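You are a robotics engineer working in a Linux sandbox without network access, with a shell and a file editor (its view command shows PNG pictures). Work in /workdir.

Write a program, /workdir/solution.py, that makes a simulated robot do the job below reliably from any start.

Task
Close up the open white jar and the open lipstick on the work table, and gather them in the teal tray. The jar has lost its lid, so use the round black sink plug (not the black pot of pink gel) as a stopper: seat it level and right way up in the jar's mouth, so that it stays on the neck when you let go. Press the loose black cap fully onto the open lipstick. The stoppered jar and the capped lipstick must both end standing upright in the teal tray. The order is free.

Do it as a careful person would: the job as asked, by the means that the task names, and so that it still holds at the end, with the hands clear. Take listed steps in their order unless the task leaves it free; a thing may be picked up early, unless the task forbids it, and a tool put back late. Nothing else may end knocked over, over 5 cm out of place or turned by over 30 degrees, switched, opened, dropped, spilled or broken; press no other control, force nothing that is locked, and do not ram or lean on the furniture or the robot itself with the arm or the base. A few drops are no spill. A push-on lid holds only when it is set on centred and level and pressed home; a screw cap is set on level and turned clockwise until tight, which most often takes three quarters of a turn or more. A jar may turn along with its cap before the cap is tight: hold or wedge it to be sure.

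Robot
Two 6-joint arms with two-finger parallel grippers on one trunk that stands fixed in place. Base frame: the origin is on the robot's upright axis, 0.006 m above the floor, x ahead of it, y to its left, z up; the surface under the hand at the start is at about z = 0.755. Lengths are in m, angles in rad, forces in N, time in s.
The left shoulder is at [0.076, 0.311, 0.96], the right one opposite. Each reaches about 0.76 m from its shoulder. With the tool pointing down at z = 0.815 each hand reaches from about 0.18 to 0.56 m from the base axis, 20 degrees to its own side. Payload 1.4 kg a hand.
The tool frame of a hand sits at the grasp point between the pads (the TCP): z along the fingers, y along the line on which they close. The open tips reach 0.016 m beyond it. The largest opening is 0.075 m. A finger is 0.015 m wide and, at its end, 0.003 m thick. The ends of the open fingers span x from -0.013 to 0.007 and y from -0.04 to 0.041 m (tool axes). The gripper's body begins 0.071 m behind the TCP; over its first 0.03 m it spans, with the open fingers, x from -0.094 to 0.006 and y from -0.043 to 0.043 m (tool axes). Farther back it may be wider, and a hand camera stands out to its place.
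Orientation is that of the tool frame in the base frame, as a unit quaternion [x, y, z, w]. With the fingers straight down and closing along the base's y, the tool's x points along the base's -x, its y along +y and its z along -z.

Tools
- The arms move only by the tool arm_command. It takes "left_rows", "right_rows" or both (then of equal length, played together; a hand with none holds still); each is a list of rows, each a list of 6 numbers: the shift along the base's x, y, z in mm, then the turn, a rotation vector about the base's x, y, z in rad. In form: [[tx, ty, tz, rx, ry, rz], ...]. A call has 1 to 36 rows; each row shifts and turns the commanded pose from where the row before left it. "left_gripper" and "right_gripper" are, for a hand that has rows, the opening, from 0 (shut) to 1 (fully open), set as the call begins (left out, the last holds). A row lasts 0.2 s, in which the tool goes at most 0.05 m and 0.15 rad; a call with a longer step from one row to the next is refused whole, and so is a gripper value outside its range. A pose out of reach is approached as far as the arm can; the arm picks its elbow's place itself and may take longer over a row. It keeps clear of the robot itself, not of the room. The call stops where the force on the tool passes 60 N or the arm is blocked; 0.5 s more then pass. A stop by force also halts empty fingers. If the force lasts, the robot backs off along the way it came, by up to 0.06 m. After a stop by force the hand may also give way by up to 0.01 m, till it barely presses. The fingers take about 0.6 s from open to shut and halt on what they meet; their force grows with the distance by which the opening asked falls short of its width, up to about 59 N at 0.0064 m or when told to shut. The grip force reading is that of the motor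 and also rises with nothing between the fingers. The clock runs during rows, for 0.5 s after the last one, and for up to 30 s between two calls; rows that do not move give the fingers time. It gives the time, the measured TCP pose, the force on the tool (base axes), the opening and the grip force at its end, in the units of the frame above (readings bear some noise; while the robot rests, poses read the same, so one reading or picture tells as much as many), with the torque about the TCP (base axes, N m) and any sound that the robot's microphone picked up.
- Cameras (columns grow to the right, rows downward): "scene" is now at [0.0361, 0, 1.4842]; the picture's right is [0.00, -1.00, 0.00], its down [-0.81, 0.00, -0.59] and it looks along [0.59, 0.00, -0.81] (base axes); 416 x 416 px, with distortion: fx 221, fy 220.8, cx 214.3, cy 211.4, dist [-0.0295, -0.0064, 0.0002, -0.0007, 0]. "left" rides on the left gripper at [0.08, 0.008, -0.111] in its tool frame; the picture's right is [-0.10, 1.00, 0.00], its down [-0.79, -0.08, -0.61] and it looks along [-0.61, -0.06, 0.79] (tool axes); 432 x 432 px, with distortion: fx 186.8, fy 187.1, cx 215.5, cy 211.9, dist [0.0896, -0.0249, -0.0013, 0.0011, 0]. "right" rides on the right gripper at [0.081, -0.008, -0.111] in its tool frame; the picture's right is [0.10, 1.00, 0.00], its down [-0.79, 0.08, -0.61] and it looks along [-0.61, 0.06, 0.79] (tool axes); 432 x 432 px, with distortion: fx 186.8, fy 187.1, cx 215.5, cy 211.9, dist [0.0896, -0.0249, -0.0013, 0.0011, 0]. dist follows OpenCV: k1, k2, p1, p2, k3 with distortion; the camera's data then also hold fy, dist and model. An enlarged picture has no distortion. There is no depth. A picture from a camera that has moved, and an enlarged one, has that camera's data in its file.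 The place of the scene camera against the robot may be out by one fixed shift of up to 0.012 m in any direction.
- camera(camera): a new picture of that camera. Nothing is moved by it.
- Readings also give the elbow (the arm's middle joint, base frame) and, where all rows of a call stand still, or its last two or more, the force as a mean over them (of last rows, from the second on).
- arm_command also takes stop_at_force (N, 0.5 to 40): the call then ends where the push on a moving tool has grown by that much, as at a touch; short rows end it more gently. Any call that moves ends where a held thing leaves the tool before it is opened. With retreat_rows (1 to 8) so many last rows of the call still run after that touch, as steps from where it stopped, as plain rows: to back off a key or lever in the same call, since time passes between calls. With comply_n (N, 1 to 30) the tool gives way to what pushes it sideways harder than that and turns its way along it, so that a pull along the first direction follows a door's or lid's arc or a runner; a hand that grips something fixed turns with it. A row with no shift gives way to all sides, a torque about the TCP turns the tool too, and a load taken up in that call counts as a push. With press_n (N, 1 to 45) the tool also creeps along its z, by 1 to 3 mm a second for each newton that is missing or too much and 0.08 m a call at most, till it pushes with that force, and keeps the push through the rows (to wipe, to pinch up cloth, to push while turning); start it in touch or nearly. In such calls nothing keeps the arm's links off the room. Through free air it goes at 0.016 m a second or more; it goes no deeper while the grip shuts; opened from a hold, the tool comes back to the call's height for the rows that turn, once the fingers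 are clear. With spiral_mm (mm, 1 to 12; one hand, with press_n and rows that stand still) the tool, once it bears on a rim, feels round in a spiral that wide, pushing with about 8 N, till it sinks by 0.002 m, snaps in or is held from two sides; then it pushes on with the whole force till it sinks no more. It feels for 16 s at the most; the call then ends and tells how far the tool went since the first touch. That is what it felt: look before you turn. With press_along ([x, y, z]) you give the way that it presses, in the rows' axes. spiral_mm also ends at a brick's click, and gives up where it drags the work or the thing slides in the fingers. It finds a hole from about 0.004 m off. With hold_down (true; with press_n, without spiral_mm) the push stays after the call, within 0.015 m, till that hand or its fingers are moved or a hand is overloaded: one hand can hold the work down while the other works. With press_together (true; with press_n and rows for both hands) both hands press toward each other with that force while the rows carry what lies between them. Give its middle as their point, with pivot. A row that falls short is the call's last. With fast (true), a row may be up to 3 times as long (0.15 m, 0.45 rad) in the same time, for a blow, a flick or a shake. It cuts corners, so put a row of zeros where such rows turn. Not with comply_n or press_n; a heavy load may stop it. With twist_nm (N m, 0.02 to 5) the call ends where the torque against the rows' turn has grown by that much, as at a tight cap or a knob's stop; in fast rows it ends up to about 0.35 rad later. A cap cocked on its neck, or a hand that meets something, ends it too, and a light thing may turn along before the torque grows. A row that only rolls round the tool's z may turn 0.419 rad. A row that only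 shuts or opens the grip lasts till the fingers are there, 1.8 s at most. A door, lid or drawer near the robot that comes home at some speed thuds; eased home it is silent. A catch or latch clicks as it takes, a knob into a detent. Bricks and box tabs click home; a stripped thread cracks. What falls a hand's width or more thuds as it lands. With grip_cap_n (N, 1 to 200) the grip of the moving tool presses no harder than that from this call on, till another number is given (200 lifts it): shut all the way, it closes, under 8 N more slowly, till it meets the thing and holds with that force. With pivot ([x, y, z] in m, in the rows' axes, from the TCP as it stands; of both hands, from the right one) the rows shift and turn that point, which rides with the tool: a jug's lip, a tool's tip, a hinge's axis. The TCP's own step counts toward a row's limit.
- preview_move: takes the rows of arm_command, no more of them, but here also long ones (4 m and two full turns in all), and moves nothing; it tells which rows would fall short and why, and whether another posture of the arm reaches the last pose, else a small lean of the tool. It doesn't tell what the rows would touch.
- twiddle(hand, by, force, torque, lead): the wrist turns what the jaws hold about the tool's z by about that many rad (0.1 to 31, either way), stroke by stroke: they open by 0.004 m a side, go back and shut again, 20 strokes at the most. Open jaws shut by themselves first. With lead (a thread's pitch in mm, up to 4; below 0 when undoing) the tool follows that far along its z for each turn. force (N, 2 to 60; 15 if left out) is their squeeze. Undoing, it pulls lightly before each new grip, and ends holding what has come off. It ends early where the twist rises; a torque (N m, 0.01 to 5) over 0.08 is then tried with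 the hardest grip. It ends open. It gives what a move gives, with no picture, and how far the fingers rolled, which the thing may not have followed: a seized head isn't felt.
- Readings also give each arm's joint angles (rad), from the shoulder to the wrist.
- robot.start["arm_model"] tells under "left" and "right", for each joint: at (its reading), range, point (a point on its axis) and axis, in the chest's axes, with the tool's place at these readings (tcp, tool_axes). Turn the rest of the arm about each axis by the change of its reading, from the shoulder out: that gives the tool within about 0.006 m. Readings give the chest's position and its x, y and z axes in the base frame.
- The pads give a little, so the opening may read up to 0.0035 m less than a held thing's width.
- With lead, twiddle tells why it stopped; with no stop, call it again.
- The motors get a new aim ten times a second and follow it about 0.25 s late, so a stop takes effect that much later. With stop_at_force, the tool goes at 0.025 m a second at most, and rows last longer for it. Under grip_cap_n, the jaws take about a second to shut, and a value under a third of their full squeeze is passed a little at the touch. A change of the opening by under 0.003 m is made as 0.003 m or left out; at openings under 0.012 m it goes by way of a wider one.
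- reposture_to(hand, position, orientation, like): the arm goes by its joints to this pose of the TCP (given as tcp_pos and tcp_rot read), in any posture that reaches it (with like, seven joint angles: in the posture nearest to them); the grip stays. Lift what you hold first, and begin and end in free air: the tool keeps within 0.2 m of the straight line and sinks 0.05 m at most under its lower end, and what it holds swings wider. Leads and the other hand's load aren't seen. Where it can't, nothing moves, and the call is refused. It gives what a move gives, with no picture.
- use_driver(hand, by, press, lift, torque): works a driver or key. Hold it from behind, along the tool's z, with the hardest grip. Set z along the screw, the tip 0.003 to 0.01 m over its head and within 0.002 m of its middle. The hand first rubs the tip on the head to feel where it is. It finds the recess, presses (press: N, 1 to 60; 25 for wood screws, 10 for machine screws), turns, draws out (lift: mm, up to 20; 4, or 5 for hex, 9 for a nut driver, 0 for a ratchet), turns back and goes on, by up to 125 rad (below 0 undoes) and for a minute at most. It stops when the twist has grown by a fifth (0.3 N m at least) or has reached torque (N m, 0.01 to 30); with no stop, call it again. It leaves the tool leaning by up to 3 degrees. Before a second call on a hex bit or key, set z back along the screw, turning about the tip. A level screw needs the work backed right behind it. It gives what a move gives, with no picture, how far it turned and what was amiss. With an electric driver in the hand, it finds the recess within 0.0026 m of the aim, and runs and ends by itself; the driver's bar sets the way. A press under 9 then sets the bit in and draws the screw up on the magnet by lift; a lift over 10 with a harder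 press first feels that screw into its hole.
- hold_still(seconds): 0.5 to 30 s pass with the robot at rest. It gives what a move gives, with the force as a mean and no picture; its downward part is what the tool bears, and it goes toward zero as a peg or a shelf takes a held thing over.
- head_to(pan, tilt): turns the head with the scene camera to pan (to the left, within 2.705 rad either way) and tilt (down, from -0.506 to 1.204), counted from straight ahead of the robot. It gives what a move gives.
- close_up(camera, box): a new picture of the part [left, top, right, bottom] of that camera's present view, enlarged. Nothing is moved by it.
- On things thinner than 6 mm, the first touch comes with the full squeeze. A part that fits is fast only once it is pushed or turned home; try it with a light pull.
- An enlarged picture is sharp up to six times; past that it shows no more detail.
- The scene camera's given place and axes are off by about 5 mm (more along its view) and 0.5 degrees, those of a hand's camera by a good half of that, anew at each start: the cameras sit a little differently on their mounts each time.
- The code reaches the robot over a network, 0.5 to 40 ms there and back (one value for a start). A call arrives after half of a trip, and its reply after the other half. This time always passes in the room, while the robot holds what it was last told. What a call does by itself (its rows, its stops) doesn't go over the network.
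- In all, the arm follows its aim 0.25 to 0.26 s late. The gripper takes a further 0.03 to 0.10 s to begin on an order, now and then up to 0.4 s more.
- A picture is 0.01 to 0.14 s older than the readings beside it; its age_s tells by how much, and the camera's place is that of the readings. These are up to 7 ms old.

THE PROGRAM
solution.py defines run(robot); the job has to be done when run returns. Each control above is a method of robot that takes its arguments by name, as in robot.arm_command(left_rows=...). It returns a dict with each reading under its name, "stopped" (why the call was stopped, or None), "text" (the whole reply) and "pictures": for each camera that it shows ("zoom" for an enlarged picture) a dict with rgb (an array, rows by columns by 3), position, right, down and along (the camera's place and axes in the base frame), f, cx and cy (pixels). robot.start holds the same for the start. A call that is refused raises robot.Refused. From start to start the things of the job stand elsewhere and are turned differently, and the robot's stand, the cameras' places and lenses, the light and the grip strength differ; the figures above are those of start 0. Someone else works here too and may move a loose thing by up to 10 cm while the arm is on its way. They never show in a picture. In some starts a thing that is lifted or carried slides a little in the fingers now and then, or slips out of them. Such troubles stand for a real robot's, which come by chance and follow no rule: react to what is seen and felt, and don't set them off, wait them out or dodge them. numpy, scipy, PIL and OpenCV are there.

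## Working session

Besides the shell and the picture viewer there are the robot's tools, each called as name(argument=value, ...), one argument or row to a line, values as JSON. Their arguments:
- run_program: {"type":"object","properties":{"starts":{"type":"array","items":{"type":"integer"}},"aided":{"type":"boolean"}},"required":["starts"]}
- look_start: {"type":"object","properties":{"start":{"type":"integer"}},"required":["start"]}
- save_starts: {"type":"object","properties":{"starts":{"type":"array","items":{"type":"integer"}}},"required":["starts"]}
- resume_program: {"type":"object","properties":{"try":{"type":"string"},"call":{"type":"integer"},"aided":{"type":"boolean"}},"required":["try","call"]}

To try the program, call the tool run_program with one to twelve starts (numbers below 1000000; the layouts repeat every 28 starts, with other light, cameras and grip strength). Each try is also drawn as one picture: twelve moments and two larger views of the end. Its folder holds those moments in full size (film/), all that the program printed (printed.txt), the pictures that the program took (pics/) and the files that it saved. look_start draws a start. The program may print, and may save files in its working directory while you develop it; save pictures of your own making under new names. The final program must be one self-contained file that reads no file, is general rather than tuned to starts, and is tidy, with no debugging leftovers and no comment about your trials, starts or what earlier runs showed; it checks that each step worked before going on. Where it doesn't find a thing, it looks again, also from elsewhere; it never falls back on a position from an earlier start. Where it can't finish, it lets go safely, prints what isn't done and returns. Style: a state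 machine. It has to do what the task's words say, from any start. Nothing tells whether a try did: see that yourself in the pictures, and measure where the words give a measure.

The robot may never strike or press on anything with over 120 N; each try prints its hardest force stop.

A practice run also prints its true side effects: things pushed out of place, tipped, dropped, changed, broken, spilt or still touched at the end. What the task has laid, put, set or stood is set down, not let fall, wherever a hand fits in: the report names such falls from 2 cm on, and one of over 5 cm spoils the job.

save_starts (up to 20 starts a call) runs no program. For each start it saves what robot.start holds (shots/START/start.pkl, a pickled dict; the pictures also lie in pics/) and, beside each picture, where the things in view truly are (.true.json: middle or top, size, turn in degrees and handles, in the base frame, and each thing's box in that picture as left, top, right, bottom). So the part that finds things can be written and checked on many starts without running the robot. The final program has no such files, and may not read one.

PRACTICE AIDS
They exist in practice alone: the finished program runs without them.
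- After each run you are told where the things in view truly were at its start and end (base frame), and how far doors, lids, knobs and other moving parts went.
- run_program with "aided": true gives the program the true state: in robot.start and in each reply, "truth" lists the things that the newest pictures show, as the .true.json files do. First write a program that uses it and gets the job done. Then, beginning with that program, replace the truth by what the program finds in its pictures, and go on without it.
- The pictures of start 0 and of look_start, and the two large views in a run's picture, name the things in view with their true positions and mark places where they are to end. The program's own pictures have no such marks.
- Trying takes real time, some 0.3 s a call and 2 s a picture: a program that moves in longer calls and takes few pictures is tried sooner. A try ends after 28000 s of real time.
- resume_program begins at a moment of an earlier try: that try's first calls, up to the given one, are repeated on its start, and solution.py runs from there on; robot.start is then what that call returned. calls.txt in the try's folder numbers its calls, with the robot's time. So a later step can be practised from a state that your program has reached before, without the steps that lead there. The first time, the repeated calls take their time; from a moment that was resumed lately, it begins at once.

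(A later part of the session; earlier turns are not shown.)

```bash
cd /workdir && cat dev/p6_*.py
```

```text
# ------------------------------------------------------------------------------------ planning

class Errand:
    """One thing to be taken and put onto another: by which arm, gripped how, and in which of some places."""

    def __init__(self, table, shunned, shape, onto, places):
        self.table, self.shunned, self.shape, self.onto = table, shunned, shape, onto
        for self.opening in np.minimum(shape.grip_width + np.array([26, 13]) * MM, Arm.OPENING):
            choices = sorted(self.choices(places), key=lambda choice: choice[0])
            for _, self.arm, self.hold, self.place, self.post in choices:
                if self.in_reach(self.arm, table.pose_of(onto) @ self.place @ self.hold):
                    return
        raise Setback(f"no arm can take the {shape.name} to the {onto.name if onto else 'table'}")

    def choices(self, places):
        """(cost, arm, tool's pose on the thing, place, helper's post) of all ways to do it."""
        table, shape, onto = self.table, self.shape, self.onto
        carriers = [arm for arm in table.arms if arm.held]
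        start, base = carriers[0].load if carriers else table.pose_of(shape), table.pose_of(onto)
        for arm in carriers or table.arms:
            posts = list(self.posts(table.other(arm), base)) if onto is LIPSTICK else None
            for grasp in [arm.pose] if carriers else self.grasps(start):
                hold = start.inverse() @ grasp
                first = 0 if carriers else self.cost(arm, grasp, start, [shape])
                if carriers or first < np.inf and self.in_reach(arm, grasp):
                    for place in places:
                        end = base @ place @ hold
                        watching, post = (0, None) if posts is None else self.best_post(arm, end, posts)
                        askew = 5 * abs(np.sin(2 * place.tilt))
                        cost = first + watching + askew + self.cost(arm, end, base @ place, [shape, onto])
                        if cost < np.inf:
                            yield cost, arm, hold, place, post

    @staticmethod
    def in_reach(arm, pose):
        return arm.reaches(pose.at_height(CRUISE), pose)

    def grasps(self, thing):
        pinch = thing.apply(UP * self.shape.grip_height)
        pinch[2] = max(pinch[2], LEVEL + (15 * MM if thing.lying else self.shape.grip_height))
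        spacing = 180 * DEG if thing.lying else self.shape.period or 15 * DEG
        leans = np.arange(8, 51, 7) if self.onto else np.arange(-54, 55, 3)
        for heading, lean in itertools.product(thing.yaw + np.arange(0, 359 * DEG, spacing), leans * DEG):
            rotation = attitude(heading, lean)
            yield Pose(pinch - rotation @ Arm.PAD, rotation)

    def cost(self, arm, pose, thing, ignore):
        """How awkward, crowded and blind it is to hold a thing with the tool at this pose."""
        distance = norm((pose.p - arm.pivots[0])[:2])
        easy = attitude(arm.heading_to(pose.p), np.interp(distance, [0.46, 0.64], [22, 46]) * DEG)
        twist = wrap(heading_of(pose.R) - heading_of(easy))
        room = self.table.clearance(pose, self.opening, ignore)
        if room < -4 * MM:
            return np.inf
        strain = twist ** 2 + 4 * (pose.R[2, 0] - easy[2, 0]) ** 2 + 8 * max(0.0, distance - 0.42)
        view = self.table.openness(pose.apply(arm.mount.p), thing.p, ignore) / (self.shape.radius + 8 * MM)
        crowding = 3 * max(0.0, 1 - room / (22 * MM)) ** 2
        crowding += max(0.0, 1 - self.table.elbow_room(pose, self.opening) / (12 * MM))
        return strain + crowding + 3 * max(0.0, 1 - view) + self.wariness(pose)

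    def wariness(self, pose):
        """Poses like those at which something went wrong are less attractive."""
        steps = [pose.step_to(other) for other in self.shunned]
        return sum(0.7 * np.exp(-(norm(step[:3]) / 0.15) ** 2 - (norm(step[3:]) / 0.4) ** 2) for step in steps)

    def posts(self, helper, lipstick):
        """(cost, pose) of places from which the free hand's camera has a clear view of the lipstick."""
        headings = -helper.sign * np.arange(-5, 120, 15) * DEG
        for heading, distance, height in itertools.product(headings, (0.16, 0.22, 0.28, 0.34), (0.15, 0.21, 0.27)):
            post = Pose(lipstick.p + turn(UP * heading) @ [-distance, 0, height], attitude(heading, 35 * DEG))
            eye = post.apply(helper.mount.p)
            view = self.table.openness(eye, lipstick.apply(UP * 15 * MM), [LIPSTICK, CAP])
            if view > 12 * MM and post.p[0] > 0.25 and helper.reaches(post):
                murk = self.table.murk(eye, lipstick.apply(np.linspace(UP * SLEEVE_TOP, UP * 100 * MM, 12)))
                yield 3 * norm(eye - lipstick.p) + max(0.0, 1 - view / (30 * MM)) + 2 * murk + self.wariness(post), post

    @staticmethod
    def best_post(arm, pose, posts):
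        """The helper should look across the holding hand's line of sight, and from its own side."""
        options = [(np.inf, None)]
        for cost, post in posts:
            across = arm.sign * wrap(heading_of(post.R) - heading_of(pose.R))
            if 50 * DEG < across < 135 * DEG:
                options.append((cost + 2 * np.cos(across) ** 2, post))
        return min(options, key=lambda option: option[0])


# ------------------------------------------------------------------------------------- the job

class Job:
    """The state machine. Each state is a method that returns the next state, or raises Setback.

    prepare > survey > choose > approach > take > lift > carry > set_down > let_go > survey ... choose > report
    The cap goes from carry through thread_cap and press_cap, and on to the tray with the lipstick.
    A thing that has fallen over goes from lift to put_aside. A setback leads to recover.
    """

    GOALS = [(CAP, LIPSTICK), (CAPPED, TRAY), (JAR, TRAY), (PLUG, JAR)]
    PATIENCE = 24           # errands and setbacks together

    def __init__(self, robot):
        self.robot = robot
        self.arms = [Arm(robot, "left"), Arm(robot, "right")]
        self.table = Table(robot, self.arms)
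        self.errand = None
        self.origin = None      # where the held thing was picked up
        self.spots = []         # where it has been tried to put it aside
        self.shunned = []       # poses of the hands at setbacks
        self.setbacks = collections.Counter()       # by the thing that was handled
        self.effort = 0

    def run(self):
        state = self.prepare
        while state:
            try:
                state = state()
            except (Setback, self.robot.Refused, np.linalg.LinAlgError, cv2.error) as setback:
                print(f"{state.__name__}: {setback}")
                self.effort += 1
                state = self.recover if self.effort < self.PATIENCE + 8 else self.report

    @property
    def arm(self):
        return self.errand.arm

    @property
    def place(self):
        """Where the thing of the errand is to end."""
        return self.table.pose_of(self.errand.onto) @ self.errand.place

    @property
    def target(self):
        """The tool's pose that puts the held thing in its place."""
        return self.place @ self.arm.held.pose.inverse()

    @property
    def capped(self):
        return any("snap" in arm.heard for arm in self.arms)

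    @property
    def plug_on_jar(self):
        return PLUG not in self.table.missing and self.table.pose_of(PLUG).p[2] > LEVEL + JAR.height - 5 * MM

    @property
    def open_goals(self):
        return [goal for goal in self.GOALS if not (self.capped if CAP in goal else self.table.is_on(*goal))]

    # ---- states

    def prepare(self):
        self.table.clear_view()
        self.table.aim_head()
        return self.survey

    def survey(self):
        table, self.errand = self.table, None
        shapes = [TRAY, JAR, PLUG] + ([CAPPED] if self.capped else [LIPSTICK, CAP])
        table.forget_all_but(shapes)
        table.take_stock(shapes)
        if not (table.clutter or table.missing):
            table.map_clutter()
        return self.choose

    def choose(self):
        if not self.open_goals or self.effort >= self.PATIENCE:
            return self.report
        self.effort += 1
        goals, hindrances = sorted(self.open_goals, key=lambda goal: self.setbacks[goal[0]] // 3), []
        for plan, goal in itertools.product((self.plan, self.plan_room), goals):
            try:
                self.errand = plan(*goal)
                return self.approach
            except Setback as hindrance:
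                hindrances.append(hindrance)
        self.effort += 4
        raise Setback("; ".join(map(str, hindrances[:len(goals)])))

    def approach(self):
        arm, table, shape = self.arm, self.table, self.errand.shape
        grasp = table.pose_of(shape) @ self.errand.hold
        arm.grip(self.errand.opening)
        depth = max(13 * MM, table.things[shape].points[:, 2].max() - grasp.apply(Arm.PAD)[2])
        arm.move(grasp.at_height(max(CRUISE, grasp.p[2] + depth + 42 * MM)))
        if not arm.calibrated:
            table.calibrate(arm)
        arm.move(grasp.raised(depth + 42 * MM))
        table.sight(arm, shape, 35 * MM, tilt=4)
        for height in np.arange(depth + 19 * MM, 20 * MM, -33 * MM):
            arm.move(grasp.raised(height), 20 * MM, within=4 * MM)
            table.sight(arm, shape, 10 * MM, tilt=1)
        arm.move(grasp.raised(3 * MM), 12 * MM, within=4 * MM)
        for _ in range(4):
            table.sight(arm, shape, 8 * MM)
            if norm(grasp.p - arm.pose.p) < 2 * MM:
                break
            arm.move(grasp, within=1.5 * MM)
        if norm(grasp.p - arm.pose.p) > 4 * MM:
            raise Setback(f"cannot get the fingers around the {shape.name}")
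        return self.take

    def take(self):
        arm, shape = self.arm, self.errand.shape
        arm.grip(0, 6)
        arm.grip(0, 55)
        if abs(arm.width - shape.grip_width) > 6 * MM:
            raise Setback(f"the fingers missed the {shape.name}")
        self.origin, self.spots = self.table.things.pop(shape).pose, []
        arm.held = Body(shape, arm.pose.inverse() @ self.origin)
        return self.lift

    def lift(self):
        arm = self.arm
        arm.ease_up(2 * MM)
        arm.move(arm.pose.raised(15 * MM), 15 * MM)
        self.table.sight_load(arm)
        return self.carry if self.errand.onto else self.put_aside

    def carry(self):
        arm, table, onto = self.arm, self.table, self.errand.onto
        top = table.things[onto].points[:, 2].max() + 22 * MM
        self.ferry(self.place.at_height(top))
        table.sight_load(arm)
        table.sight(arm, onto, 20 * MM, tilt=2)
        arm.move(self.target.raised(top - self.place.p[2]), 15 * MM, within=4 * MM)
        return self.thread_cap if onto is LIPSTICK else self.set_down

    def thread_cap(self):
        """Lower the cap over the bullet and the sleeve, watched by both hands' cameras."""
        arm, table = self.arm, self.table
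        lipstick = table.things[LIPSTICK]
        helper = table.other(arm)
        helper.grip(Arm.OPENING)
        helper.move(self.errand.post, 40 * MM)
        for _ in range(6):
            if not arm.hemmed_in(-UP * 85 * MM):
                break
            helper.shift(np.array([0, 20 * MM * helper.sign, 0]))
        table.sight(helper, LIPSTICK, 50 * MM, tilt=4, afar=True)
        table.sight_load(arm)
        if arm.held.pose.inverse().apply(Arm.PAD)[2] > CAP.height - 4 * MM:
            raise Setback("the cap has slid too far in the fingers")
        for _ in range(3):
            table.sight_pair(arm, helper, True)
            if arm.load.tilt < 1.2 * DEG:
                break
            arm.move(self.place.at_height(arm.load.p[2]) @ arm.held.pose.inverse())

        def mouth():
            table.sight_pair(arm, helper, arm.load.p[2] > lipstick.points[:, 2].max() + 4 * MM)
            return lipstick.pose.apply(UP * SLEEVE_TOP)

        try:
            self.lower(mouth, 0.55 * MM, 1.4 * MM, through=True)
        except Setback:
            # The cap's ends look alike. If it stops on the bullet's very tip, it is upside down.
            if abs(arm.load.p[2] - lipstick.points[:, 2].max()) < 2.5 * MM:
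                flip = Pose(UP * CAP.height, turn([np.pi, 0, 0]))
                arm.held.pose, self.origin = arm.held.pose @ flip, self.origin @ flip
            raise
        finally:
            lipstick.pose = lipstick.pose.levelled()
        return self.press_cap

    def press_cap(self):
        arm, table = self.arm, self.table
        table.clear_view()
        self.lower(lambda: self.place.p, 4 * MM, 4 * MM)
        height, force = arm.pose.p[2], 0
        while not self.capped and force < 48:
            arm.push(3)
            force += 3
        note('force', force)
        arm.push(3)
        while force >= 0 and arm.pose.p[2] < height + 2 * MM:
            arm.push(-3)
            force -= 3
        if not self.capped:
            raise Setback("the cap does not snap home")
        arm.held = Body(CAPPED, arm.held.pose @ Pose(-UP * SHOULDER))
        self.origin = arm.load.levelled()
        table.prove(arm)
        table.forget_all_but([TRAY, JAR, PLUG])
        table.take_stock([JAR, PLUG], effort=1)
        self.errand = self.plan(CAPPED, TRAY)
        return self.lift

    def set_down(self):
        arm, table, shape, onto = self.arm, self.table, self.errand.shape, self.errand.onto
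        tolerance, brink = np.multiply((0.8, 2.2) if onto is JAR else (4, 9), MM)

        def seat():
            if onto is JAR or arm.load.p[2] > self.place.p[2] + 12 * MM:
                table.sight(arm, onto, 8 * MM)
            return self.place.p

        for _ in range(3):
            self.lower(seat, tolerance, brink)
            table.sight_load(arm)
            miss = self.place.p - arm.load.p
            note('rest', miss * 1000, arm.load.tilt / DEG)
            if abs(miss[2]) < brink + 2 * MM and norm(miss[:2]) < 2.7 * tolerance and arm.load.tilt < 5 * DEG:
                table.enter(shape, Body(shape, arm.load.levelled().at_height(self.place.p[2])))
                table.prove(arm)
                return self.let_go
            arm.ease_up(3 * MM)
            arm.move(self.target.raised(15 * MM), 12 * MM, within=5 * MM)
        raise Setback(f"cannot seat the {shape.name} on the {onto.name}")

    def put_aside(self):
        """Set the held thing on a free part of the table, near where it came from."""
        arm, table, errand, shape = self.arm, self.table, self.errand, self.arm.held.shape
        arm.ease_up(3 * MM)
        arm.move(arm.pose.at_height(max(CRUISE, arm.pose.p[2])), 20 * MM, within=10 * MM)
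        place = self.origin if errand.onto else errand.place
        self.ferry(place.at_height(LEVEL + 90 * MM))
        table.take_stock(list(table.things), effort=1)
        middle = place.apply(shape.middle)
        self.spots.append(table.free_spot(middle, shape, self.spots))
        place = place.shifted(self.spots[-1] - middle)
        errand.onto, errand.place = None, shape.grounded(place).raised(LEVEL)
        with contextlib.suppress(Setback):
            table.sight_load(arm)
        self.ferry(self.place.raised(50 * MM))
        self.lower(lambda: self.place.p, 28 * MM, 22 * MM)
        settled, = shape.resting(place.tilt - wrap(place.tilt, 90 * DEG), [place.yaw])
        table.enter(shape, Body(shape, settled.shifted(self.spots[-1])))
        return self.let_go

    def let_go(self):
        arm = self.arm
        arm.held = None
        arm.grip(arm.width + 5 * MM)
        arm.grip(self.errand.opening)
        arm.move(arm.pose.raised(50 * MM), 12 * MM)
        return self.survey

    def recover(self):
        self.shunned += [arm.pose for arm in self.arms if not arm.parked]
        if not self.errand:
            return self.prepare if self.table.tone is None else self.survey
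        self.setbacks[self.errand.shape] += 1
        if self.arm.held and len(self.spots) < 3 and self.effort < self.PATIENCE + 5:
            return self.put_aside
        if self.setbacks[self.errand.shape] % 3 == 0:       # it may have been mistaken for something else
            self.table.things.pop(self.errand.shape, None)
        return self.let_go

    def report(self):
        for shape, onto in self.open_goals:
            print(f"not done: the {shape.name} is not {'upright in' if onto is TRAY else 'seated on'} the {onto.name}")
        if not self.open_goals:
            print("done")

    # ---- helpers

    def plan(self, shape, onto):
        """The next errand toward a goal: the goal itself, or what has to come before it."""
        table = self.table
        if not any(arm.held for arm in self.arms):
            for thing in (onto, shape):
                if table.pose_of(thing).tilt > 20 * DEG:
                    return self.plan_aside(thing)
            if shape is JAR and self.plug_on_jar:
                return self.plan_aside(PLUG)
        if shape is PLUG and not table.is_on(JAR, TRAY):
            raise Setback("the jar has to go into the tray before the loose plug goes on")
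        spot = self.spot_in_tray(shape) if onto is TRAY else UP * PERCHES[shape][1][0]
        places = shape.resting(0, COMPASS[::6] if shape is CAP else COMPASS)
        return Errand(table, self.shunned, shape, onto, [place.shifted(spot) for place in places])

    def plan_room(self, shape, onto):
        """Where no hand gets at a thing, take away a neighbour without which one would."""
        things = self.table.things
        for neighbour, body in list(things.items()):
            if neighbour not in (shape, TRAY):
                with contextlib.suppress(Setback):
                    errand = self.plan_aside(PLUG if neighbour is JAR and self.plug_on_jar else neighbour)
                    things[neighbour] = Body(neighbour, errand.place)
                    self.plan(shape, onto)
                    things[neighbour] = body
                    return errand
                things[neighbour] = body
        raise Setback(f"cannot make room for the {shape.name}")

    def plan_aside(self, shape):
        """Stand a thing in front of an arm, or if no hand can turn it that far, first lay it down turned round.

        The table limits the hand's lean, so the thing may be left to settle through the last few degrees."""
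        spots = [self.table.free_spot([0.38, 0.25 * arm.sign, LEVEL], shape, []) for arm in self.arms]
        upside_down = self.table.pose_of(shape).tilt > 135 * DEG
        rolls = [Pose(R=turn(UP * angle)) for angle in (COMPASS[::6] if upside_down else [0])]
        for tilts, yaws in [((0, 6), COMPASS), ((90, 110), COMPASS[9:16]), ((90, 110), COMPASS[6::12])]:
            places = [pose.shifted(spot) @ roll for tilt, spot, roll in itertools.product(tilts, spots, rolls)
                      for pose in shape.resting(tilt * DEG, yaws)]
            with contextlib.suppress(Setback):
                return Errand(self.table, self.shunned, shape, None, places)
        raise Setback(f"no arm can stand the {shape.name} up")

    def spot_in_tray(self, shape):
        """The two things go to opposite ends of the tray; the first leaves the other the end that is nearer to it."""
        tray = self.table.pose_of(TRAY)
        other = self.table.things.get(CAPPED if shape is JAR else JAR)
        along = tray.inverse().apply(other.middle)[0] if other else 1
        return np.r_[np.copysign(26 * MM if shape is JAR else 42 * MM, -along), 0, TRAY_FLOOR]

    def ferry(self, place):
        """Take the held thing over to a pose, as low as the things on the way allow."""
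        arm, table = self.arm, self.table
        start, end = arm.pose, place @ arm.held.pose.inverse()
        way = [start.stepped(start.step_to(end) * share) for share in np.linspace(0.1, 1, 20)]
        for height in end.p[2] + np.arange(0, 130, 10) * MM:
            if min(table.clearance(pose.at_height(height), arm.width, [], arm.held) for pose in way) > 14 * MM:
                break
        arm.move(start.at_height(max(height, start.p[2])), 20 * MM, within=6 * MM)
        arm.move(end.at_height(height), 20 * MM)

    def lower(self, seat, tolerance, brink, through=False):
        """Lower the load in small steps onto, or `through`, the point that seat() measures anew each time.

        The shoulder sinks in jerks, so the last millimetres are aimed along its arc. The load has landed when
        it lags behind its command while it seems less than `brink` above the seat. A sideways move in touch
        would only drag the seat along, so a load that lands off centre is lifted clear again."""
        arm, arc, glide = self.arm, self.arm.arc, 4.5 * MM
        lag, expected, close = 0.0, np.inf, False
        for attempt in range(140):
            miss = seat() - arm.load.p
            gap = -miss[2]
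            off = norm((miss + arc * np.clip(gap, 0, glide))[:2]) / tolerance / (1 + attempt / 200)
            if through and gap < -2.5 * MM:
                return
            lag = max(0.0, lag + gap - expected) if close == (gap < brink) else 0.0
            close = gap < brink
            landed = lag > 5 * MM + np.clip(gap, 0, 8 * MM) + (4 * MM if through and off < 1 else 0)
            note('lower', miss * 1000, 'off', off, 'lag', lag * 1000, 'tilt', arm.load.tilt / DEG, self.place.tilt / DEG)
            lean = max(abs(arm.load.tilt - self.errand.place.tilt), self.table.pose_of(self.errand.onto).tilt)
            if lag > 2 * arm.PLAY or gap < -12 * MM - tolerance or lean > 8 * DEG:
                break
            if close and off < 2 and landed and not through:
                arm.nudge(arc * lag)
                return
            if close and (off > 2 or landed):
                note('hop')
                arm.ease_up(3 * MM + 0.3 * lag - min(gap, 0))
                down = -np.inf
            elif close or off < 1 and gap < glide:
                down = 2 * MM
                arm.nudge(-arc * down)
            else:
                down = gap - 2 * MM - MM * off ** 2 if off > 1 else gap
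                down = np.clip(down, 0, np.clip(0.35 * gap, 2 * MM, 7 * tolerance))
                go = arm.shift if gap > 10 * MM else arm.nudge
                go(miss + UP * (gap - down) + (arc - UP) * min(gap - down, glide))
            expected = gap - down
        raise Setback(f"the {arm.held.shape.name} does not go down into its place")


def run(robot):
    Job(robot).run()
```

```bash
cd /workdir && cat dev/p1_*.py dev/p2_*.py dev/p4_*.py
```

```text
"""Cap the lipstick, stopper the white jar with the sink plug, and stand both in the teal tray.

Things are found by sliding colour templates of their shapes over enlarged pictures, and are
measured by fitting the shapes' outlines to the edges there. The arms are soft and their readings
are off, so every fine move is made relative to what the hand's own camera sees. The job itself is
a state machine (class Job) that looks at the table again after every step.
"""
import collections
import contextlib
import functools
import itertools

import cv2
import numpy as np
from scipy.spatial import cKDTree
from scipy.spatial.transform import Rotation

MM = 0.001
DEG = np.pi / 180
UP = np.array([0.0, 0.0, 1.0])
COMPASS = np.arange(0, 360, 15) * DEG
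LEVEL = 0.76            # the table top by definition; the cameras' and arms' heights are fitted to it
CRUISE = LEVEL + 0.15   # an empty hand passes over everything at this height


# ------------------------------------------------------------------------------------ geometry

def turn(vector):
    """Rotation matrix of a rotation vector."""
    return cv2.Rodrigues(np.asarray(vector, float))[0]


def turn_vector(matrix):
    return Rotation.from_matrix(matrix).as_rotvec()


def norm(vector):
    return float(np.linalg.norm(vector))


def wrap(angle, period=2 * np.pi):
    return (angle + period / 2) % period - period / 2


def elevation(vector, normal):
    """The angle by which a vector rises from a plane."""
    return np.arctan2(vector @ normal, norm(np.cross(vector, normal)))


def swing(source, target):
    """The shortest rotation that takes one unit vector to another."""
    axis = np.cross(source, target)
    return turn(axis / max(norm(axis), 1e-9) * np.arctan2(norm(axis), np.dot(source, target)))


class Pose:
    """A position p and an orientation R."""

    def __init__(self, p=(0, 0, 0), R=None):
        self.p = np.array(p, float)
        self.R = np.eye(3) if R is None else R

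    def __matmul__(self, other):
        return Pose(self.p + self.R @ other.p, self.R @ other.R)

    def apply(self, points):
        return np.asarray(points) @ self.R.T + self.p

    def inverse(self):
        return Pose(-self.p @ self.R, self.R.T)

    def shifted(self, shift):
        return Pose(self.p + shift, self.R)

    def raised(self, height):
        return self.shifted(UP * height)

    def at_height(self, z):
        return self.raised(z - self.p[2])

    def stepped(self, step):
        """This pose after a shift (step[:3]) and a turn about its own origin (step[3:])."""
        return Pose(self.p + step[:3], turn(step[3:]) @ self.R)

    def step_to(self, other):
        return np.r_[other.p - self.p, turn_vector(other.R @ self.R.T)]

    def levelled(self):
        return Pose(self.p, swing(self.R[:, 2], UP) @ self.R)

    @property
    def tilt(self):
        return float(np.arccos(np.clip(self.R[2, 2], -1, 1)))

    @property
    def lying(self):
        return abs(self.R[2, 2]) < 0.9

    @property
    def yaw(self):
        """The compass direction of the x axis, or of the z axis if that is lying."""
        return float(np.arctan2(*self.R[1::-1, 2 if self.lying else 0]))


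# -------------------------------------------------------------------------------------- shapes

def lathed(*profile, sides=48):
    """Points of a round solid, from (radius, height) pairs in mm."""
    a = np.linspace(0, 2 * np.pi, sides, endpoint=False)
    return np.vstack([np.c_[r * np.cos(a), r * np.sin(a), np.full_like(a, z)] for r, z in profile]) * MM


def boxed(length, width, corner, *profile):
    """Points of a box with round corners, from (inset, height) pairs in mm."""
    a = np.concatenate([np.linspace(0, np.pi / 2, 7) + k * np.pi / 2 for k in range(4)])
    centres = np.repeat([[1, 1], [-1, 1], [-1, -1], [1, -1]], 7, axis=0) * [length / 2 - corner, width / 2 - corner]
    return np.vstack([np.c_[centres + (corner - inset) * np.c_[np.cos(a), np.sin(a)], np.full_like(a, z)]
                      for inset, z in profile]) * MM


def rounded_block(width, low, high, radius):
    a = np.linspace(0, np.pi / 2, 5)
    insets, rises = radius * (1 - np.sin(a)), radius * (1 - np.cos(a))
    return boxed(width, width, radius, *zip(insets, low + rises), *zip(insets, high - rises))


class Shape:
    """Convex coloured parts stacked along z, with the origin in the middle of the foot."""

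    def __init__(self, name, parts, marks, period=None, grip=(0, 0)):
        self.name = name
        self.parts = parts          # (colour, points)
        self.marks = marks          # the colours by which it is found
        self.period = period        # the turn after which it looks the same; None if round
        self.grip_height, self.grip_width = np.multiply(grip, MM)
        self.points = np.vstack([points for _, points in parts])
        self.height = self.points[:, 2].max()
        self.radius = np.linalg.norm(self.points[:, :2], axis=1).max()
        self.middle = UP * self.height / 2
        self.boxes = np.array([[self.points.min(axis=0), self.points.max(axis=0)]])     # what a hand keeps clear of

    def resting(self, tilt, yaws=None):
        """Poses in which it rests on z = 0 at this tilt, with its middle above the origin."""
        if yaws is None:
            yaws = COMPASS if tilt else COMPASS[COMPASS < (self.period or DEG)]
        for yaw in yaws:
            rotation = turn(UP * yaw) @ turn([0, tilt, 0])
            yield self.grounded(Pose(-rotation @ self.middle, rotation))

    def grounded(self, pose):
        return pose.raised(-pose.apply(self.points)[:, 2].min())


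def fingers(width, rack=True):
    """The two fingers at this opening and, roughly, the rack that they ride on, in the tool's frame."""
    tip = [[5.5, 0, 16], [6, 2.6, 16], [-5.5, 0, 16]]
    knuckle = [[-21, 0, -2], [4, 0, -2], [5.5, 7.7, -10.7]]
    root = [[-40.4, 0, -45], [2, 0, -45], [4.2, 23.3, -45]]
    parts = [("black", (np.array(points) * MM + [0, width / 2, 0]) * [1, side, 1])
             for side in (1, -1) for points in (tip + knuckle, knuckle + root)]
    if rack:
        parts.append(("black", np.array(list(itertools.product((-40, 10), (-45, 45), (-75, -65)))) * MM))
    return Shape("fingers", parts, ["black"])


SHOULDER, SLEEVE_TOP = 30 * MM, 46.2 * MM       # heights on the lipstick
TRAY_FLOOR, TRAY_INSIDE = 3.5 * MM, np.array([68, 48]) * MM

CAP = Shape("cap", [("black", rounded_block(19.6, 0, 44, 2.7))], ["black"], 90 * DEG, grip=(28, 19.6))
LIPSTICK = Shape("open lipstick", [("gold", rounded_block(19, 0, 29.8, 2.75)),
                                   ("gold", lathed((7, 29.8), (7, 46.2), sides=12)),
                                   ("red", lathed((5.4, 46.2), (5.4, 59.8), (1.8, 66.3), sides=12))],
                 ["gold", "red"], 90 * DEG, grip=(24, 19))
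CAPPED = Shape("capped lipstick", [("gold", rounded_block(19, 0, 29.8, 2.75)),
                                   ("black", rounded_block(19.6, 30.3, 74.3, 2.7))],
               ["gold", "black"], 90 * DEG, grip=(50, 19.6))
PLUG = Shape("plug", [("black", lathed((23.5, 0), (23.5, 4.2), (18.8, 7))),
                      ("chrome", lathed((4.8, 7), (4.8, 17))),
                      ("chrome", lathed((5, 17), (9.9, 19), (9.9, 22.2), (6.6, 26.3), (1, 27)))],
             ["black"], grip=(22, 20))
JAR = Shape("jar", [("white", lathed((22.5, 0), (26.7, 2.6), (28.1, 5.7), (28.1, 43.2), (21.9, 60))),
                    ("navy", lathed((25.3, 58.6), (25.3, 60.6))),
                    ("white", lathed((22.55, 60.6), (22.55, 80.4))),
                    ("hollow", lathed((20, 80.4)))], ["navy", "hollow", "bright"], grip=(28, 56))
TRAY = Shape("tray", [("teal", boxed(149.8, 109.9, 6, (0.85, 0), (0, 18), (1, 19.9)))], ["teal"], 180 * DEG)
TRAY.boxes = MM * np.array([[[68, -55, 0], [75, 55, 20]], [[-75, -55, 0], [-68, 55, 20]],
                            [[-75, 48, 0], [75, 55, 20]], [[-75, -55, 0], [75, -48, 20]]])

# The lids, what they go on, and the heights at which they can come to sit there.
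PERCHES = {CAP: (LIPSTICK, [SHOULDER, SLEEVE_TOP]), PLUG: (JAR, [JAR.height])}


# ---------------------------------------------------------------------------------------- arms

class Setback(Exception):
    """A step did not work out; the job takes stock and tries again."""


def camera_pose(picture):
    axes = np.c_[picture["right"], picture["down"], picture["along"]]
    return Pose(picture["position"], Rotation.from_matrix(axes).as_matrix())


def attitude(heading, lean):
    """The tool's orientation with the fingers leaning from straight down toward a heading."""
    return turn(UP * heading) @ turn([0, np.pi - lean, 0])


def heading_of(rotation):
    return np.arctan2(-rotation[0, 1], rotation[1, 1])


def hand_spheres(width):
    """Centres (tool frame) and radii of balls around the fingers and, with a margin, the body and the camera."""
    half = width / 2 / MM
    finger = [[0, half + 1, 11, 5], [-5, half + 1, -4, 8], [-14, half + 4, -28, 15], [-20, half + 8, -52, 22]]
    one_side = np.array(finger + [[-18, 22, -95, 30], [-85, 20, -85, 42], [90, 4, -124, 44]]) * MM
    balls = np.vstack([one_side, one_side * [1, -1, 1, 1]])
    return balls[:, :3], balls[:, 3]


def squared(held):
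    """The nearest pose (tool frame) in which a held thing sits square and centred between the pads."""
    angle = np.arctan2(held.pose.R[1, 1], held.pose.R[1, 0])
    if held.shape.period:
        angle -= wrap(angle, held.shape.period)
    face = held.pose.R @ turn(UP * angle)[:, 0]
    return Pose(held.pose.p * [1, 0, 1], swing(face, [0, 1, 0]) @ held.pose.R)


class Arm:
    """One arm. `reading` is the pose that the robot reports; all other poses are corrected by sight."""

    JOINTS = [0, 1, 3, 4, 5, 6]
    FINE = [0, 1, 3]                                        # among these: shoulder yaw, shoulder pitch, wrist pitch
    EASY = np.array([0, 0.4, 1.6, 0.7, 1.57, 0])            # a posture far from all limits
    STIFFNESS = np.array([80, 80, 80, 10, 10, 10])          # N m / rad
    PLAY = 12 * MM                                          # how far the command travels up or down before the arm does
    OPENING = 75 * MM
    PAD = np.array([-2, 0, 6]) * MM                         # where the fingers pinch, in the tool's frame

    def __init__(self, robot, side):
        self.robot, self.side = robot, side
        self.sign = 1 if side == "left" else -1
        model = robot.start["arm_model"][side]
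        chest = Pose(robot.start["chest position"], Rotation.from_matrix(robot.start["chest axes"]).as_matrix().T)
        self.zero, self.limits = np.array(model["at"])[self.JOINTS], np.array(model["range"])[self.JOINTS]
        self.limits[2, 0] = 0.5                             # the elbow stays bent
        self.pivots = chest.apply(model["point"])[self.JOINTS]
        self.axes = [chest.R @ model["axis"][j] / norm(model["axis"][j]) for j in self.JOINTS]
        self.tool = chest @ Pose(model["tcp"], Rotation.from_matrix(model["tool_axes"]).as_matrix().T)
        self.error = np.zeros(6)                            # the step from the reading to the true pose
        self.proven = np.zeros(6)                           # that step at the end of the last errand
        self.held = None                                    # a Body in the tool's frame
        self.parked = self.calibrated = False
        self.heard = ""                                     # the sounds so far
        self.read(robot.start)
        self.mount = self.reading.inverse() @ camera_pose(robot.start["pictures"][side])

    def read(self, reply):
        rotation = Rotation.from_quat(reply[self.side + "_tcp_rot"]).as_matrix()
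        self.reading = Pose(reply[self.side + "_tcp_pos"], rotation)
        self.width = reply[self.side + "_gripper_width"]
        self.heard += str(reply.get("heard") or "")

    @property
    def pose(self):
        return self.reading.stepped(self.error)

    @property
    def load(self):
        """The pose of the held thing."""
        return self.pose @ self.held.pose

    def heading_to(self, point):
        return np.arctan2(*(point - self.pivots[0])[1::-1])

    def chain(self, angles):
        """The tool's pose at these joint angles, and its Jacobian."""
        link, axes, pivots = Pose(), [], []
        for axis, pivot, angle in zip(self.axes, self.pivots, angles - self.zero):
            axes.append(link.R @ axis)
            pivots.append(link.apply(pivot))
            rotation = turn(axis * angle)
            link = link @ Pose(pivot - rotation @ pivot, rotation)
        tool = link @ self.tool
        return tool, np.c_[np.cross(axes, tool.p - pivots), axes].T

    def posture(self, pose):
        """The joint angles for a pose, and by how much they stay off their limits (below 0: out of reach)."""
        angles = self.EASY.copy()
        for _ in range(16):
            tool, jacobian = self.chain(angles)
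            miss = tool.step_to(pose)
            if norm(miss) < 1e-4:
                return angles, min((angles - self.limits[:, 0]).min(), (self.limits[:, 1] - angles).min())
            step = np.linalg.solve(jacobian.T @ jacobian + 1e-5 * np.eye(6), jacobian.T @ miss)
            angles += step * min(1, 0.5 / np.abs(step).max())
        return angles, -1.0

    def reaches(self, *poses, margin=0.2):
        return all(self.posture(pose.stepped(-self.error))[1] > margin for pose in poses)

    def hemmed_in(self, shift):
        """Whether the other arm would be in the way of this shift."""
        return "other arm" in self.robot.preview_move(**{self.side + "_rows": [[*(shift / MM), 0, 0, 0]]})["text"]

    def step(self, step, pace=30 * MM, **options):
        """Shift (step[:3]) and turn (step[3:]) the commanded pose, easing in and out."""
        count = min(36, int(1.6 * max(norm(step[:3]) / pace, norm(step[3:]) / 0.13)) + 1)
        shares = np.sin((np.arange(count) + 0.5) * np.pi / count)
        options[self.side + "_rows"] = np.outer(shares / shares.sum(), np.r_[step[:3] / MM, step[3:]]).tolist()
        reply = self.robot.arm_command(**options)
        self.read(reply)
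        if self.held and self.width < 0.4 * self.held.shape.grip_width:
            name, self.held = self.held.shape.name, None
            raise Setback(f"the {name} slipped out of the fingers")
        if reply["stopped"]:
            raise Setback(f"the {self.side} arm was stopped: {reply['stopped']}")

    def shift(self, shift):
        self.step(np.r_[shift, 0, 0, 0], 15 * MM)

    def move(self, goal, pace=30 * MM, within=np.inf):
        """Go to a pose. Friction leaves the arm short, so top the move up, but by no more than friction explains."""
        self.parked = False
        halfway = self.pose.stepped(self.pose.step_to(goal) / 2)
        by_joints = self.chain((self.posture(self.pose)[0] + self.posture(goal)[0]) / 2)[0]
        if norm(halfway.step_to(by_joints)[3:]) > 120 * DEG and self.reaches(self.pose, goal, margin=-0.2):
            self.step(self.pose.step_to(Pose(halfway.p, by_joints.R)), pace)        # the wrist has to roll the long way
        self.step(self.pose.step_to(goal), pace)
        extra = np.zeros(3)
        for _ in range(3):
            if norm(goal.p - self.pose.p) < within or norm(extra) > self.PLAY:
                break
            extra += goal.p - self.pose.p
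            self.step(self.pose.step_to(goal), pace)

    def park(self):
        """Go aside, out of the head's view."""
        if not self.parked:
            if self.pose.p[2] < CRUISE:
                self.move(self.pose.at_height(CRUISE + 10 * MM))
            self.move(Pose([0.22, 0.47 * self.sign, 1.0], attitude(0, 0)), 45 * MM)
            self.parked, self.error = True, self.proven

    def grip(self, width, force=200):
        self.step(np.zeros(6), grip_cap_n=force, **{self.side + "_gripper": min(1.0, width / self.OPENING)})

    def levers(self):
        """How the tool, and how the foot of its load, move with each joint."""
        jacobian = self.chain(self.posture(self.reading)[0])[1]
        return jacobian, jacobian[:3] + np.cross(jacobian[3:].T, self.load.p - self.pose.p).T

    def nudge(self, shift):
        """Shift the load a little with as few joints as possible, since each of them sticks and slips."""
        jacobian, foot = self.levers()
        self.step(jacobian[:, self.FINE] @ np.linalg.solve(foot[:, self.FINE], shift), 15 * MM)

    @property
    def arc(self):
        """How the load moves when the shoulder alone raises it by one unit."""
        arc = self.levers()[1][:, 1]
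        return arc / arc[2]

    def ease_up(self, height):
        """Raise the load by the shoulder alone. In a straight move the other joints start first and drag it."""
        start = self.load.p[2]
        for _ in range(14):
            if self.load.p[2] < start + height:
                self.nudge(self.arc * 3 * MM)

    def push(self, force):
        """Bear down by so many more newtons. The soft joints give unevenly, so the step is not vertical."""
        jacobian, foot = self.levers()
        self.step(jacobian @ (foot[2] * -force / self.STIFFNESS), 6 * MM)
```

```bash
cd /workdir && cat dev/p5_*.py
```

```text
# ------------------------------------------------------------------------- what is on the table

class Table:
    """What the cameras have shown of the things, in the frame of the head's camera."""

    SURE = {TRAY: 0.4, JAR: 0.14, PLUG: 0.62, LIPSTICK: 0.3, CAPPED: 0.3, CAP: 0.38}    # least score of a find

    def __init__(self, robot, arms):
        self.robot, self.arms = robot, arms
        self.head = None        # pose of the head's camera
        self.tone = None        # colour of the table top
        self.things = {}        # Body by Shape, where last seen
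        self.missing = set()    # the shapes that the latest look did not find
        self.leeway = 50 * MM   # how far an arm can be from where it is thought to be
        self.clutter = None     # tree of the points that are not bare table, apart from those things
        self.dark = None        # tree of the black ones among them
        self.props = None       # tree of those among them that lie behind the table's front edge

    def pose_of(self, shape):
        """The pose of a thing; None stands for the table itself."""
        if shape and shape not in self.things.keys() - self.missing:
            raise Setback(f"cannot find the {shape.name}")
        return self.things[shape].pose if shape else Pose()

    def other(self, arm):
        return next(other for other in self.arms if other is not arm)

    # ---- pictures

    def clear_view(self):
        for arm in self.arms:
            if not arm.held:
                arm.park()

    def zoom(self, camera, pose, mount, points, margin=0.0):
        """An enlarged view of some points with a margin around them."""
        lens = self.robot.start["pictures"][camera]
        size = len(lens["rgb"])
        local = (pose @ mount).inverse().apply(points)
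        depth = np.maximum(local[:, 2:], 0.03)
        rays = np.clip(np.vstack([(local[:, :2] + side * margin) / depth for side in (-1, 1)]), -1.2, 1.2)
        spread = (rays ** 2).sum(axis=1, keepdims=True)
        distortion = 1 + lens["dist"][0] * spread + lens["dist"][1] * spread ** 2
        pixels = rays * distortion * lens["f"] + [lens["cx"], lens["cy"]]
        half = int(np.clip(np.ptp(pixels, axis=0).max() / 2, size / 12, size / 2))
        x, y = (int(n) for n in np.clip((pixels.min(axis=0) + pixels.max(axis=0)) / 2, half, size - half))
        reply = self.robot.close_up(camera=camera, box=[x - half, y - half, x + half, y + half])
        return View(reply["pictures"]["zoom"], pose, mount, slack(), self.tone)

    def head_view(self, points, margin):
        return self.zoom("scene", self.head, Pose(), points, margin)

    def hand_view(self, arm, points, margin):
        return self.zoom(arm.side, arm.pose, arm.mount, points, margin)

    def overview(self):
        return [self.head_view([[0.435, y, LEVEL]], 0.22) for y in (0.22, 0, -0.22)]

    def scene(self, view, body):
        """A body among the other known things, back to front."""
        others = [Body(shape, thing.pose) for shape, thing in self.things.items()
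                  if shape not in (body.shape, TRAY, *self.missing)
                  and view.camera.inverse().apply(thing.points)[:, 2].min() > 15 * MM]
        return sorted(others + [body], key=lambda thing: -norm(thing.middle - view.camera.p))

    # ---- setting up

    def aim_head(self):
        self.robot.head_to(pan=0.0, tilt=1.05)
        self.head = camera_pose(self.robot.camera(camera="scene")["pictures"]["scene"])
        self.tone = self.head_view([[0.43, 0, LEVEL]], 0.15).table

    def calibrate(self, arm):
        """Find where a hand's camera really sits, from how it sees the fingers."""
        body = Body(fingers(arm.width, rack=False), arm.pose, slack(4, 4))
        view = self.hand_view(arm, arm.pose.apply([[0, 0, 8 * MM]]), arm.width / 2 + 16 * MM)
        for reach in (8 * MM, 2 * MM):
            fit([view], [body], reach)
        arm.calibrated = body.support > 0.5
        if arm.calibrated:
            arm.mount = body.pose.inverse() @ view.camera

    # ---- finding things

    def measure(self, view, body, reach, turns=()):
        """Move a body to where a view shows it, up to `reach` away, also trying it turned by these angles."""
        scene = self.scene(view, body)
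        shift = slide(view, body, reach * view.scale(body.middle), scene)[1]
        slid = body.pose.shifted(view.on_level(view.project(body.middle) + shift, body.middle[2]) - body.middle)
        guesses = [body.pose, slid] + [Pose(slid.p, turn(UP * angle) @ slid.R) for angle in turns]
        best_fit(view, scene, body, guesses, 5 * MM if body.shape is TRAY else 0)
        return body

    def confirm(self, look, shape, pose, trust=1.0):
        """Measure a thing in a close view of where it is expected; None if it is not there."""
        body = Body(shape, pose).within(10, 0 if self.things else 15, 0, 15)
        turns = np.radians([-22, 22, 45] if shape.period == 90 * DEG and not pose.lying else [])
        self.measure(look(body.points, 25 * MM), body, 15 * MM, turns)
        return body if body.score * trust > self.SURE[shape] and body.support > 0.45 else None

    def revisit(self, shape):
        """Look for a thing where it was last seen, and for a lid also on what it belongs to."""
        if shape in self.things and (body := self.confirm(self.head_view, shape, self.things[shape].pose, 1.6)):
            return body
        vessel, heights = PERCHES.get(shape, (None, []))
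        for height in heights if vessel in self.things else []:
            perch = self.things[vessel].pose @ Pose(UP * height)
            body = self.confirm(self.head_view, shape, perch, 1.3)
            if body and norm(body.pose.p - perch.p) < 0.4 * vessel.radius:
                return body
        return None

    def lookouts(self):
        """Cameras with their views of the table: the head's, the head's closer and wider, then each hand's."""
        look = self.head_view
        yield look, self.overview()
        yield look, [look([[x, y, LEVEL]], 0.17) for x in (0.33, 0.58) for y in np.linspace(-0.5, 0.5, 5)]
        for arm in self.arms:
            self.other(arm).park()
            arm.move(Pose([0.4, 0.3 * arm.sign, LEVEL + 0.2], attitude(-75 * DEG * arm.sign, 10 * DEG)))
            if TRAY not in self.missing:
                with contextlib.suppress(Setback):
                    self.sight(arm, TRAY, 70 * MM, tilt=4, afar=True)
            look = functools.partial(self.hand_view, arm)
            yield look, [look([[0.45, y * arm.sign, LEVEL]], 0.17) for y in (0.2, 0, -0.25)]

    def plausible(self, body):
        """A thing cannot be inside another. Only at the tray's wall can it lean, or be where there was clutter."""
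        others = [thing for shape, thing in self.things.items() if shape not in (body.shape, TRAY, *self.missing)]
        if body.shape is not TRAY:
            if any(thing.distances([body.middle])[0] < 4 * MM for thing in others):
                return False
            if TRAY in self.things and self.things[TRAY].distances([body.middle])[0] < body.shape.height / 2:
                return True
        if abs(wrap(body.pose.tilt, 90 * DEG)) > 5 * DEG:
            return False
        return not self.clutter or np.mean(self.clutter.query((body.points + body.middle)[:, :2] / 2)[0] < 4 * MM) < 0.3

    def search(self, shape, look, views):
        """The best find of a shape in some views, or None. A tall thing may have fallen over, even against the tray."""
        trusts = {0: 1.0}
        if shape.height > 2 * shape.radius:
            trusts.update({90: 0.9, 74: 0.85, 106: 0.85} if self.clutter else {90: 0.6})
        hints = []
        for view, (tilt, trust) in itertools.product(views, trusts.items()):
            for body in filter(self.plausible, sweep(view, shape, tilt * DEG, LEVEL)[:4]):
                self.measure(view, body.within(10, 0 if self.things else 15, 0, 10), 5 * MM)
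                hints.append((body.score * trust, body.pose, trust))
        hints = sorted(hints, key=lambda hint: -hint[0])[:4]
        finds = [self.confirm(look, shape, pose, trust) for score, pose, trust in hints
                 if score > 0.7 * max(self.SURE[shape], hints[0][0])]
        return max(filter(None, finds), key=lambda body: body.score, default=None)

    def enter(self, shape, body):
        if body:
            self.things[shape] = body
            self.missing.discard(shape)
        else:
            self.missing.add(shape)

    def forget_all_but(self, shapes):
        self.things = {shape: thing for shape, thing in self.things.items() if shape in shapes}
        self.missing.intersection_update(shapes)

    def take_stock(self, shapes, effort=None):
        """Look for each of these things where it is likely to be, and if need be from so many lookouts."""
        self.clear_view()
        for shape in reversed(shapes):
            self.enter(shape, self.revisit(shape))
        lookouts = itertools.islice(self.lookouts(), effort)
        while self.missing.intersection(shapes) and (lookout := next(lookouts, None)):
            look, views = lookout
            for shape in [shape for shape in shapes if shape in self.missing]:
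                body = self.search(shape, look, views)
                if body and not self.things:        # the first find tells how high the head is above the table
                    rise = LEVEL - body.points[:, 2].min()
                    self.head = self.head.raised(rise)
                    for node in views + [body]:
                        node.pose = node.pose.raised(rise)
                self.enter(shape, body)
        self.clear_view()

    def map_clutter(self):
        grid = np.dstack(np.meshgrid(np.arange(0.1, 0.85, 5 * MM), np.arange(-0.6, 0.6, 5 * MM), LEVEL))
        taken, black, bare = np.zeros((3, *grid.shape[:2]), bool)
        for view in self.overview():
            parts = layers(view, self.things.values())
            known = cv2.dilate(np.uint8(paint(parts, (view.size, view.size)) < len(parts)), np.ones((11, 11)))
            foreign = cv2.medianBlur(np.uint8((view.colour("wood") < 0.5) & (known == 0)), 5)
            x, y = np.moveaxis(np.clip(np.round(view.project(grid)).astype(int) + 1, 0, view.size + 1), 2, 0)
            taken |= np.pad(foreign, 1)[y, x] > 0
            black |= np.pad(foreign * view.colour("black"), 1)[y, x] > 0.5
            bare |= np.pad(view.colour("wood"), 1)[y, x] > 0.5
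        on_table = taken & (np.cumsum(bare, axis=1) > 12)
        self.clutter, self.dark, self.props = (cKDTree(grid[where, :2]) for where in (taken, black, on_table))

    # ---- guiding a hand

    def sight(self, arm, shape, reach, tilt=0.3, afar=False):
        """Correct an arm's pose by where its camera sees a resting thing, up to `reach` from the expected place.

        Close up, a correction larger than the arm's error can be means that the thing has moved."""
        known = self.things[shape].pose
        body = Body(shape, known).within(reach / MM, reach / MM, tilt, 2 + tilt)
        view = self.hand_view(arm, body.points, reach + 3 * MM)
        scene = self.scene(view, body) + self.hand(arm)
        shift = slide(view, body, reach * view.scale(body.middle), scene)[1]
        slid = known.shifted(view.camera.R[:, :2] @ shift / view.scale(body.middle))
        guesses = [known, slid, slid.raised(6 * MM)]        # a shadow draws the template toward the foot
        best_fit(view, scene, body, guesses, max(4 * MM, 0.2 * shape.radius) if reach > 10 * MM else 0)
        if not body.evident:
            raise Setback(f"the {shape.name} is not where it was")
        error = arm.reading.step_to(known @ body.pose.inverse() @ arm.pose)
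        if not afar and norm((error - arm.proven)[:3]) > self.leeway:
            self.leeway += 8 * MM       # should this recur, it is the arm that is off
            raise Setback(f"the {shape.name} has been moved")
        arm.error = error

    def prove(self, arm):
        """Two things have agreed on this arm's error, which is mostly the head camera's and so common to both arms."""
        other = self.other(arm)
        if not arm.proven.any():
            other.proven = other.error = np.r_[arm.error[:3], 0, 0, 0]
            self.leeway = 35 * MM
        arm.proven = arm.error

    @staticmethod
    def hand(arm):
        held = [Body(arm.held.shape, arm.load)] if arm.held else []
        return held + [Body(fingers(arm.width), arm.pose)]

    def sight_load(self, arm):
        """Measure how the held thing sits in the fingers, in which it may have slid down."""
        hand = Pose(R=turn(-UP * heading_of(arm.pose.R)) @ arm.pose.R)      # turned so that the fingers close along y
        shape, seat = arm.held.shape, hand @ squared(arm.held)
        body = Body(shape, seat, np.r_[3 * MM, 0.7 * MM, 3 * MM, 1 * DEG, 2 * DEG, 1 * DEG])
        scene = [body, Body(fingers(arm.width), hand)]
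        view = self.zoom(arm.side, hand, arm.mount, np.vstack([body.points, body.points - UP * 15 * MM]), 8 * MM)

        def likeness(pose):
            body.pose = pose
            return slide(view, body, 1.5 * MM * view.scale(body.middle), scene)[0]

        slid = max((seat.raised(-slip * MM) for slip in range(-9, 33, 3)), key=likeness)
        best_fit(view, scene, body, [seat, slid, slid.raised(6 * MM)], 4 * MM)
        if not body.evident:
            raise Setback(f"cannot make out the {shape.name} in the fingers")
        arm.held.pose = hand.inverse() @ body.pose

    def sight_pair(self, arm, helper, free):
        """Measure the held cap against the lipstick from two sides.

        While the lipstick stands `free` it shows which way is up; after that the resting helper does."""
        cap, hand = self.hand(arm)
        known = self.things[LIPSTICK]
        stick = Body(LIPSTICK, known.pose, slack(3, 3, 3, 3))
        cap.doubt = slack(2, 2, 3, 0.5) if free else slack(0.5, 1, 0, 0)
        points = np.vstack([stick.points, cap.points])
        views = [self.hand_view(viewer, points, 5 * MM) for viewer in (arm, helper)]
        views[1].doubt = slack(2, 2, 1, 1) if free else slack(1, 1, 0.1, 0.1)
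        edges = fit(views, [stick, cap, hand], 4 * MM)
        note('helper', edges[views[1], stick].support, edges[views[1], cap].support)
        if min(stick.support, cap.support, edges[views[1], stick].support) < 0.35:
            raise Setback("lost sight of the lipstick under the cap")
        if free and edges[views[1], cap].support < 0.45:
            raise Setback("no clear side view of the cap")
        anchor = known.pose @ stick.pose.inverse() if free else helper.pose @ views[1].pose.inverse()
        arm.held.pose = arm.pose.inverse() @ cap.pose
        known.pose = anchor @ stick.pose
        for viewer, view in zip((arm, helper), views):
            viewer.error = viewer.reading.step_to(anchor @ view.pose)

    # ---- room

    def clearance(self, pose, width, ignore, held=None):
        """The least distance from a hand at this pose, and from what it holds, to the things and the table."""
        centres, radii = hand_spheres(width)
        centres = pose.apply(centres)
        least = (centres[:, 2] - radii - LEVEL)[radii > 20 * MM].min()
        if held:
            points = pose.apply(held.points[::3])
            centres, radii = np.vstack([centres, points]), np.r_[radii, np.zeros(len(points))]
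        return min([least] + [(thing.distances(centres) - radii).min()
                              for shape, thing in self.things.items() if shape not in ignore])

    def elbow_room(self, pose, width):
        """The least distance from the low parts of a hand to the other things on the table, whatever their height."""
        centres, radii = hand_spheres(width)
        centres = pose.apply(centres)
        low = centres[:, 2] - radii < LEVEL + 75 * MM
        return min(self.props.query(centres[low, :2])[0] - radii[low], default=1.0) if self.props else 1.0

    def openness(self, eye, point, ignore):
        """The least distance from a line of sight to the things that could block it."""
        line = np.linspace(eye, point, 30)
        return min([1.0] + [thing.distances(line).min()
                            for shape, thing in self.things.items() if shape not in ignore + [TRAY]])

    def murk(self, eye, points):
        """The share of some points that an eye sees against something black."""
        behind = eye + (points - eye) * (LEVEL - eye[2]) / (points[:, 2:] - eye[2])
        gaps = self.dark.query(behind[:, :2])[0] if self.dark else np.inf
        if PLUG in self.things:
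            gaps = np.minimum(gaps, self.things[PLUG].distances(behind))
        return np.mean(gaps < 15 * MM)

    def free_spot(self, near, shape, avoid):
        """A point on the table close to `near` with room for a thing, and off the points to avoid."""
        offsets = np.arange(-0.12, 0.121, 0.015)
        spots = np.array(list(itertools.product(near[0] + offsets, near[1] + offsets, [LEVEL])))
        room = [self.clutter.query(spots[:, :2])[0]] if self.clutter else []
        room += [np.linalg.norm((spots - point)[:, :2], axis=1) for point in avoid]
        for other, thing in self.things.items():
            if other is not shape:
                outline = cv2.convexHull(thing.points[:, :2].astype(np.float32))
                room.append([-cv2.pointPolygonTest(outline, (x, y), True) for x, y, _ in spots])
        crowding = np.maximum(0, 1.5 * shape.radius + 20 * MM - np.min(room, axis=0))
        return spots[np.argmin(np.linalg.norm(spots - near, axis=1) + 10 * crowding)]

    def is_on(self, shape, onto):
        """Whether a thing was just seen upright in the tray, or level and centred on the jar."""
        if not {shape, onto} <= self.things.keys() - self.missing:
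            return False
        place = self.pose_of(onto).inverse() @ self.pose_of(shape)
        if onto is JAR:
            return place.tilt < 5 * DEG and norm(place.p - UP * JAR.height) < 3.2 * MM
        return place.tilt < 5 * DEG and (np.abs(place.p[:2]) < TRAY_INSIDE - 0.6 * shape.radius).all()
```

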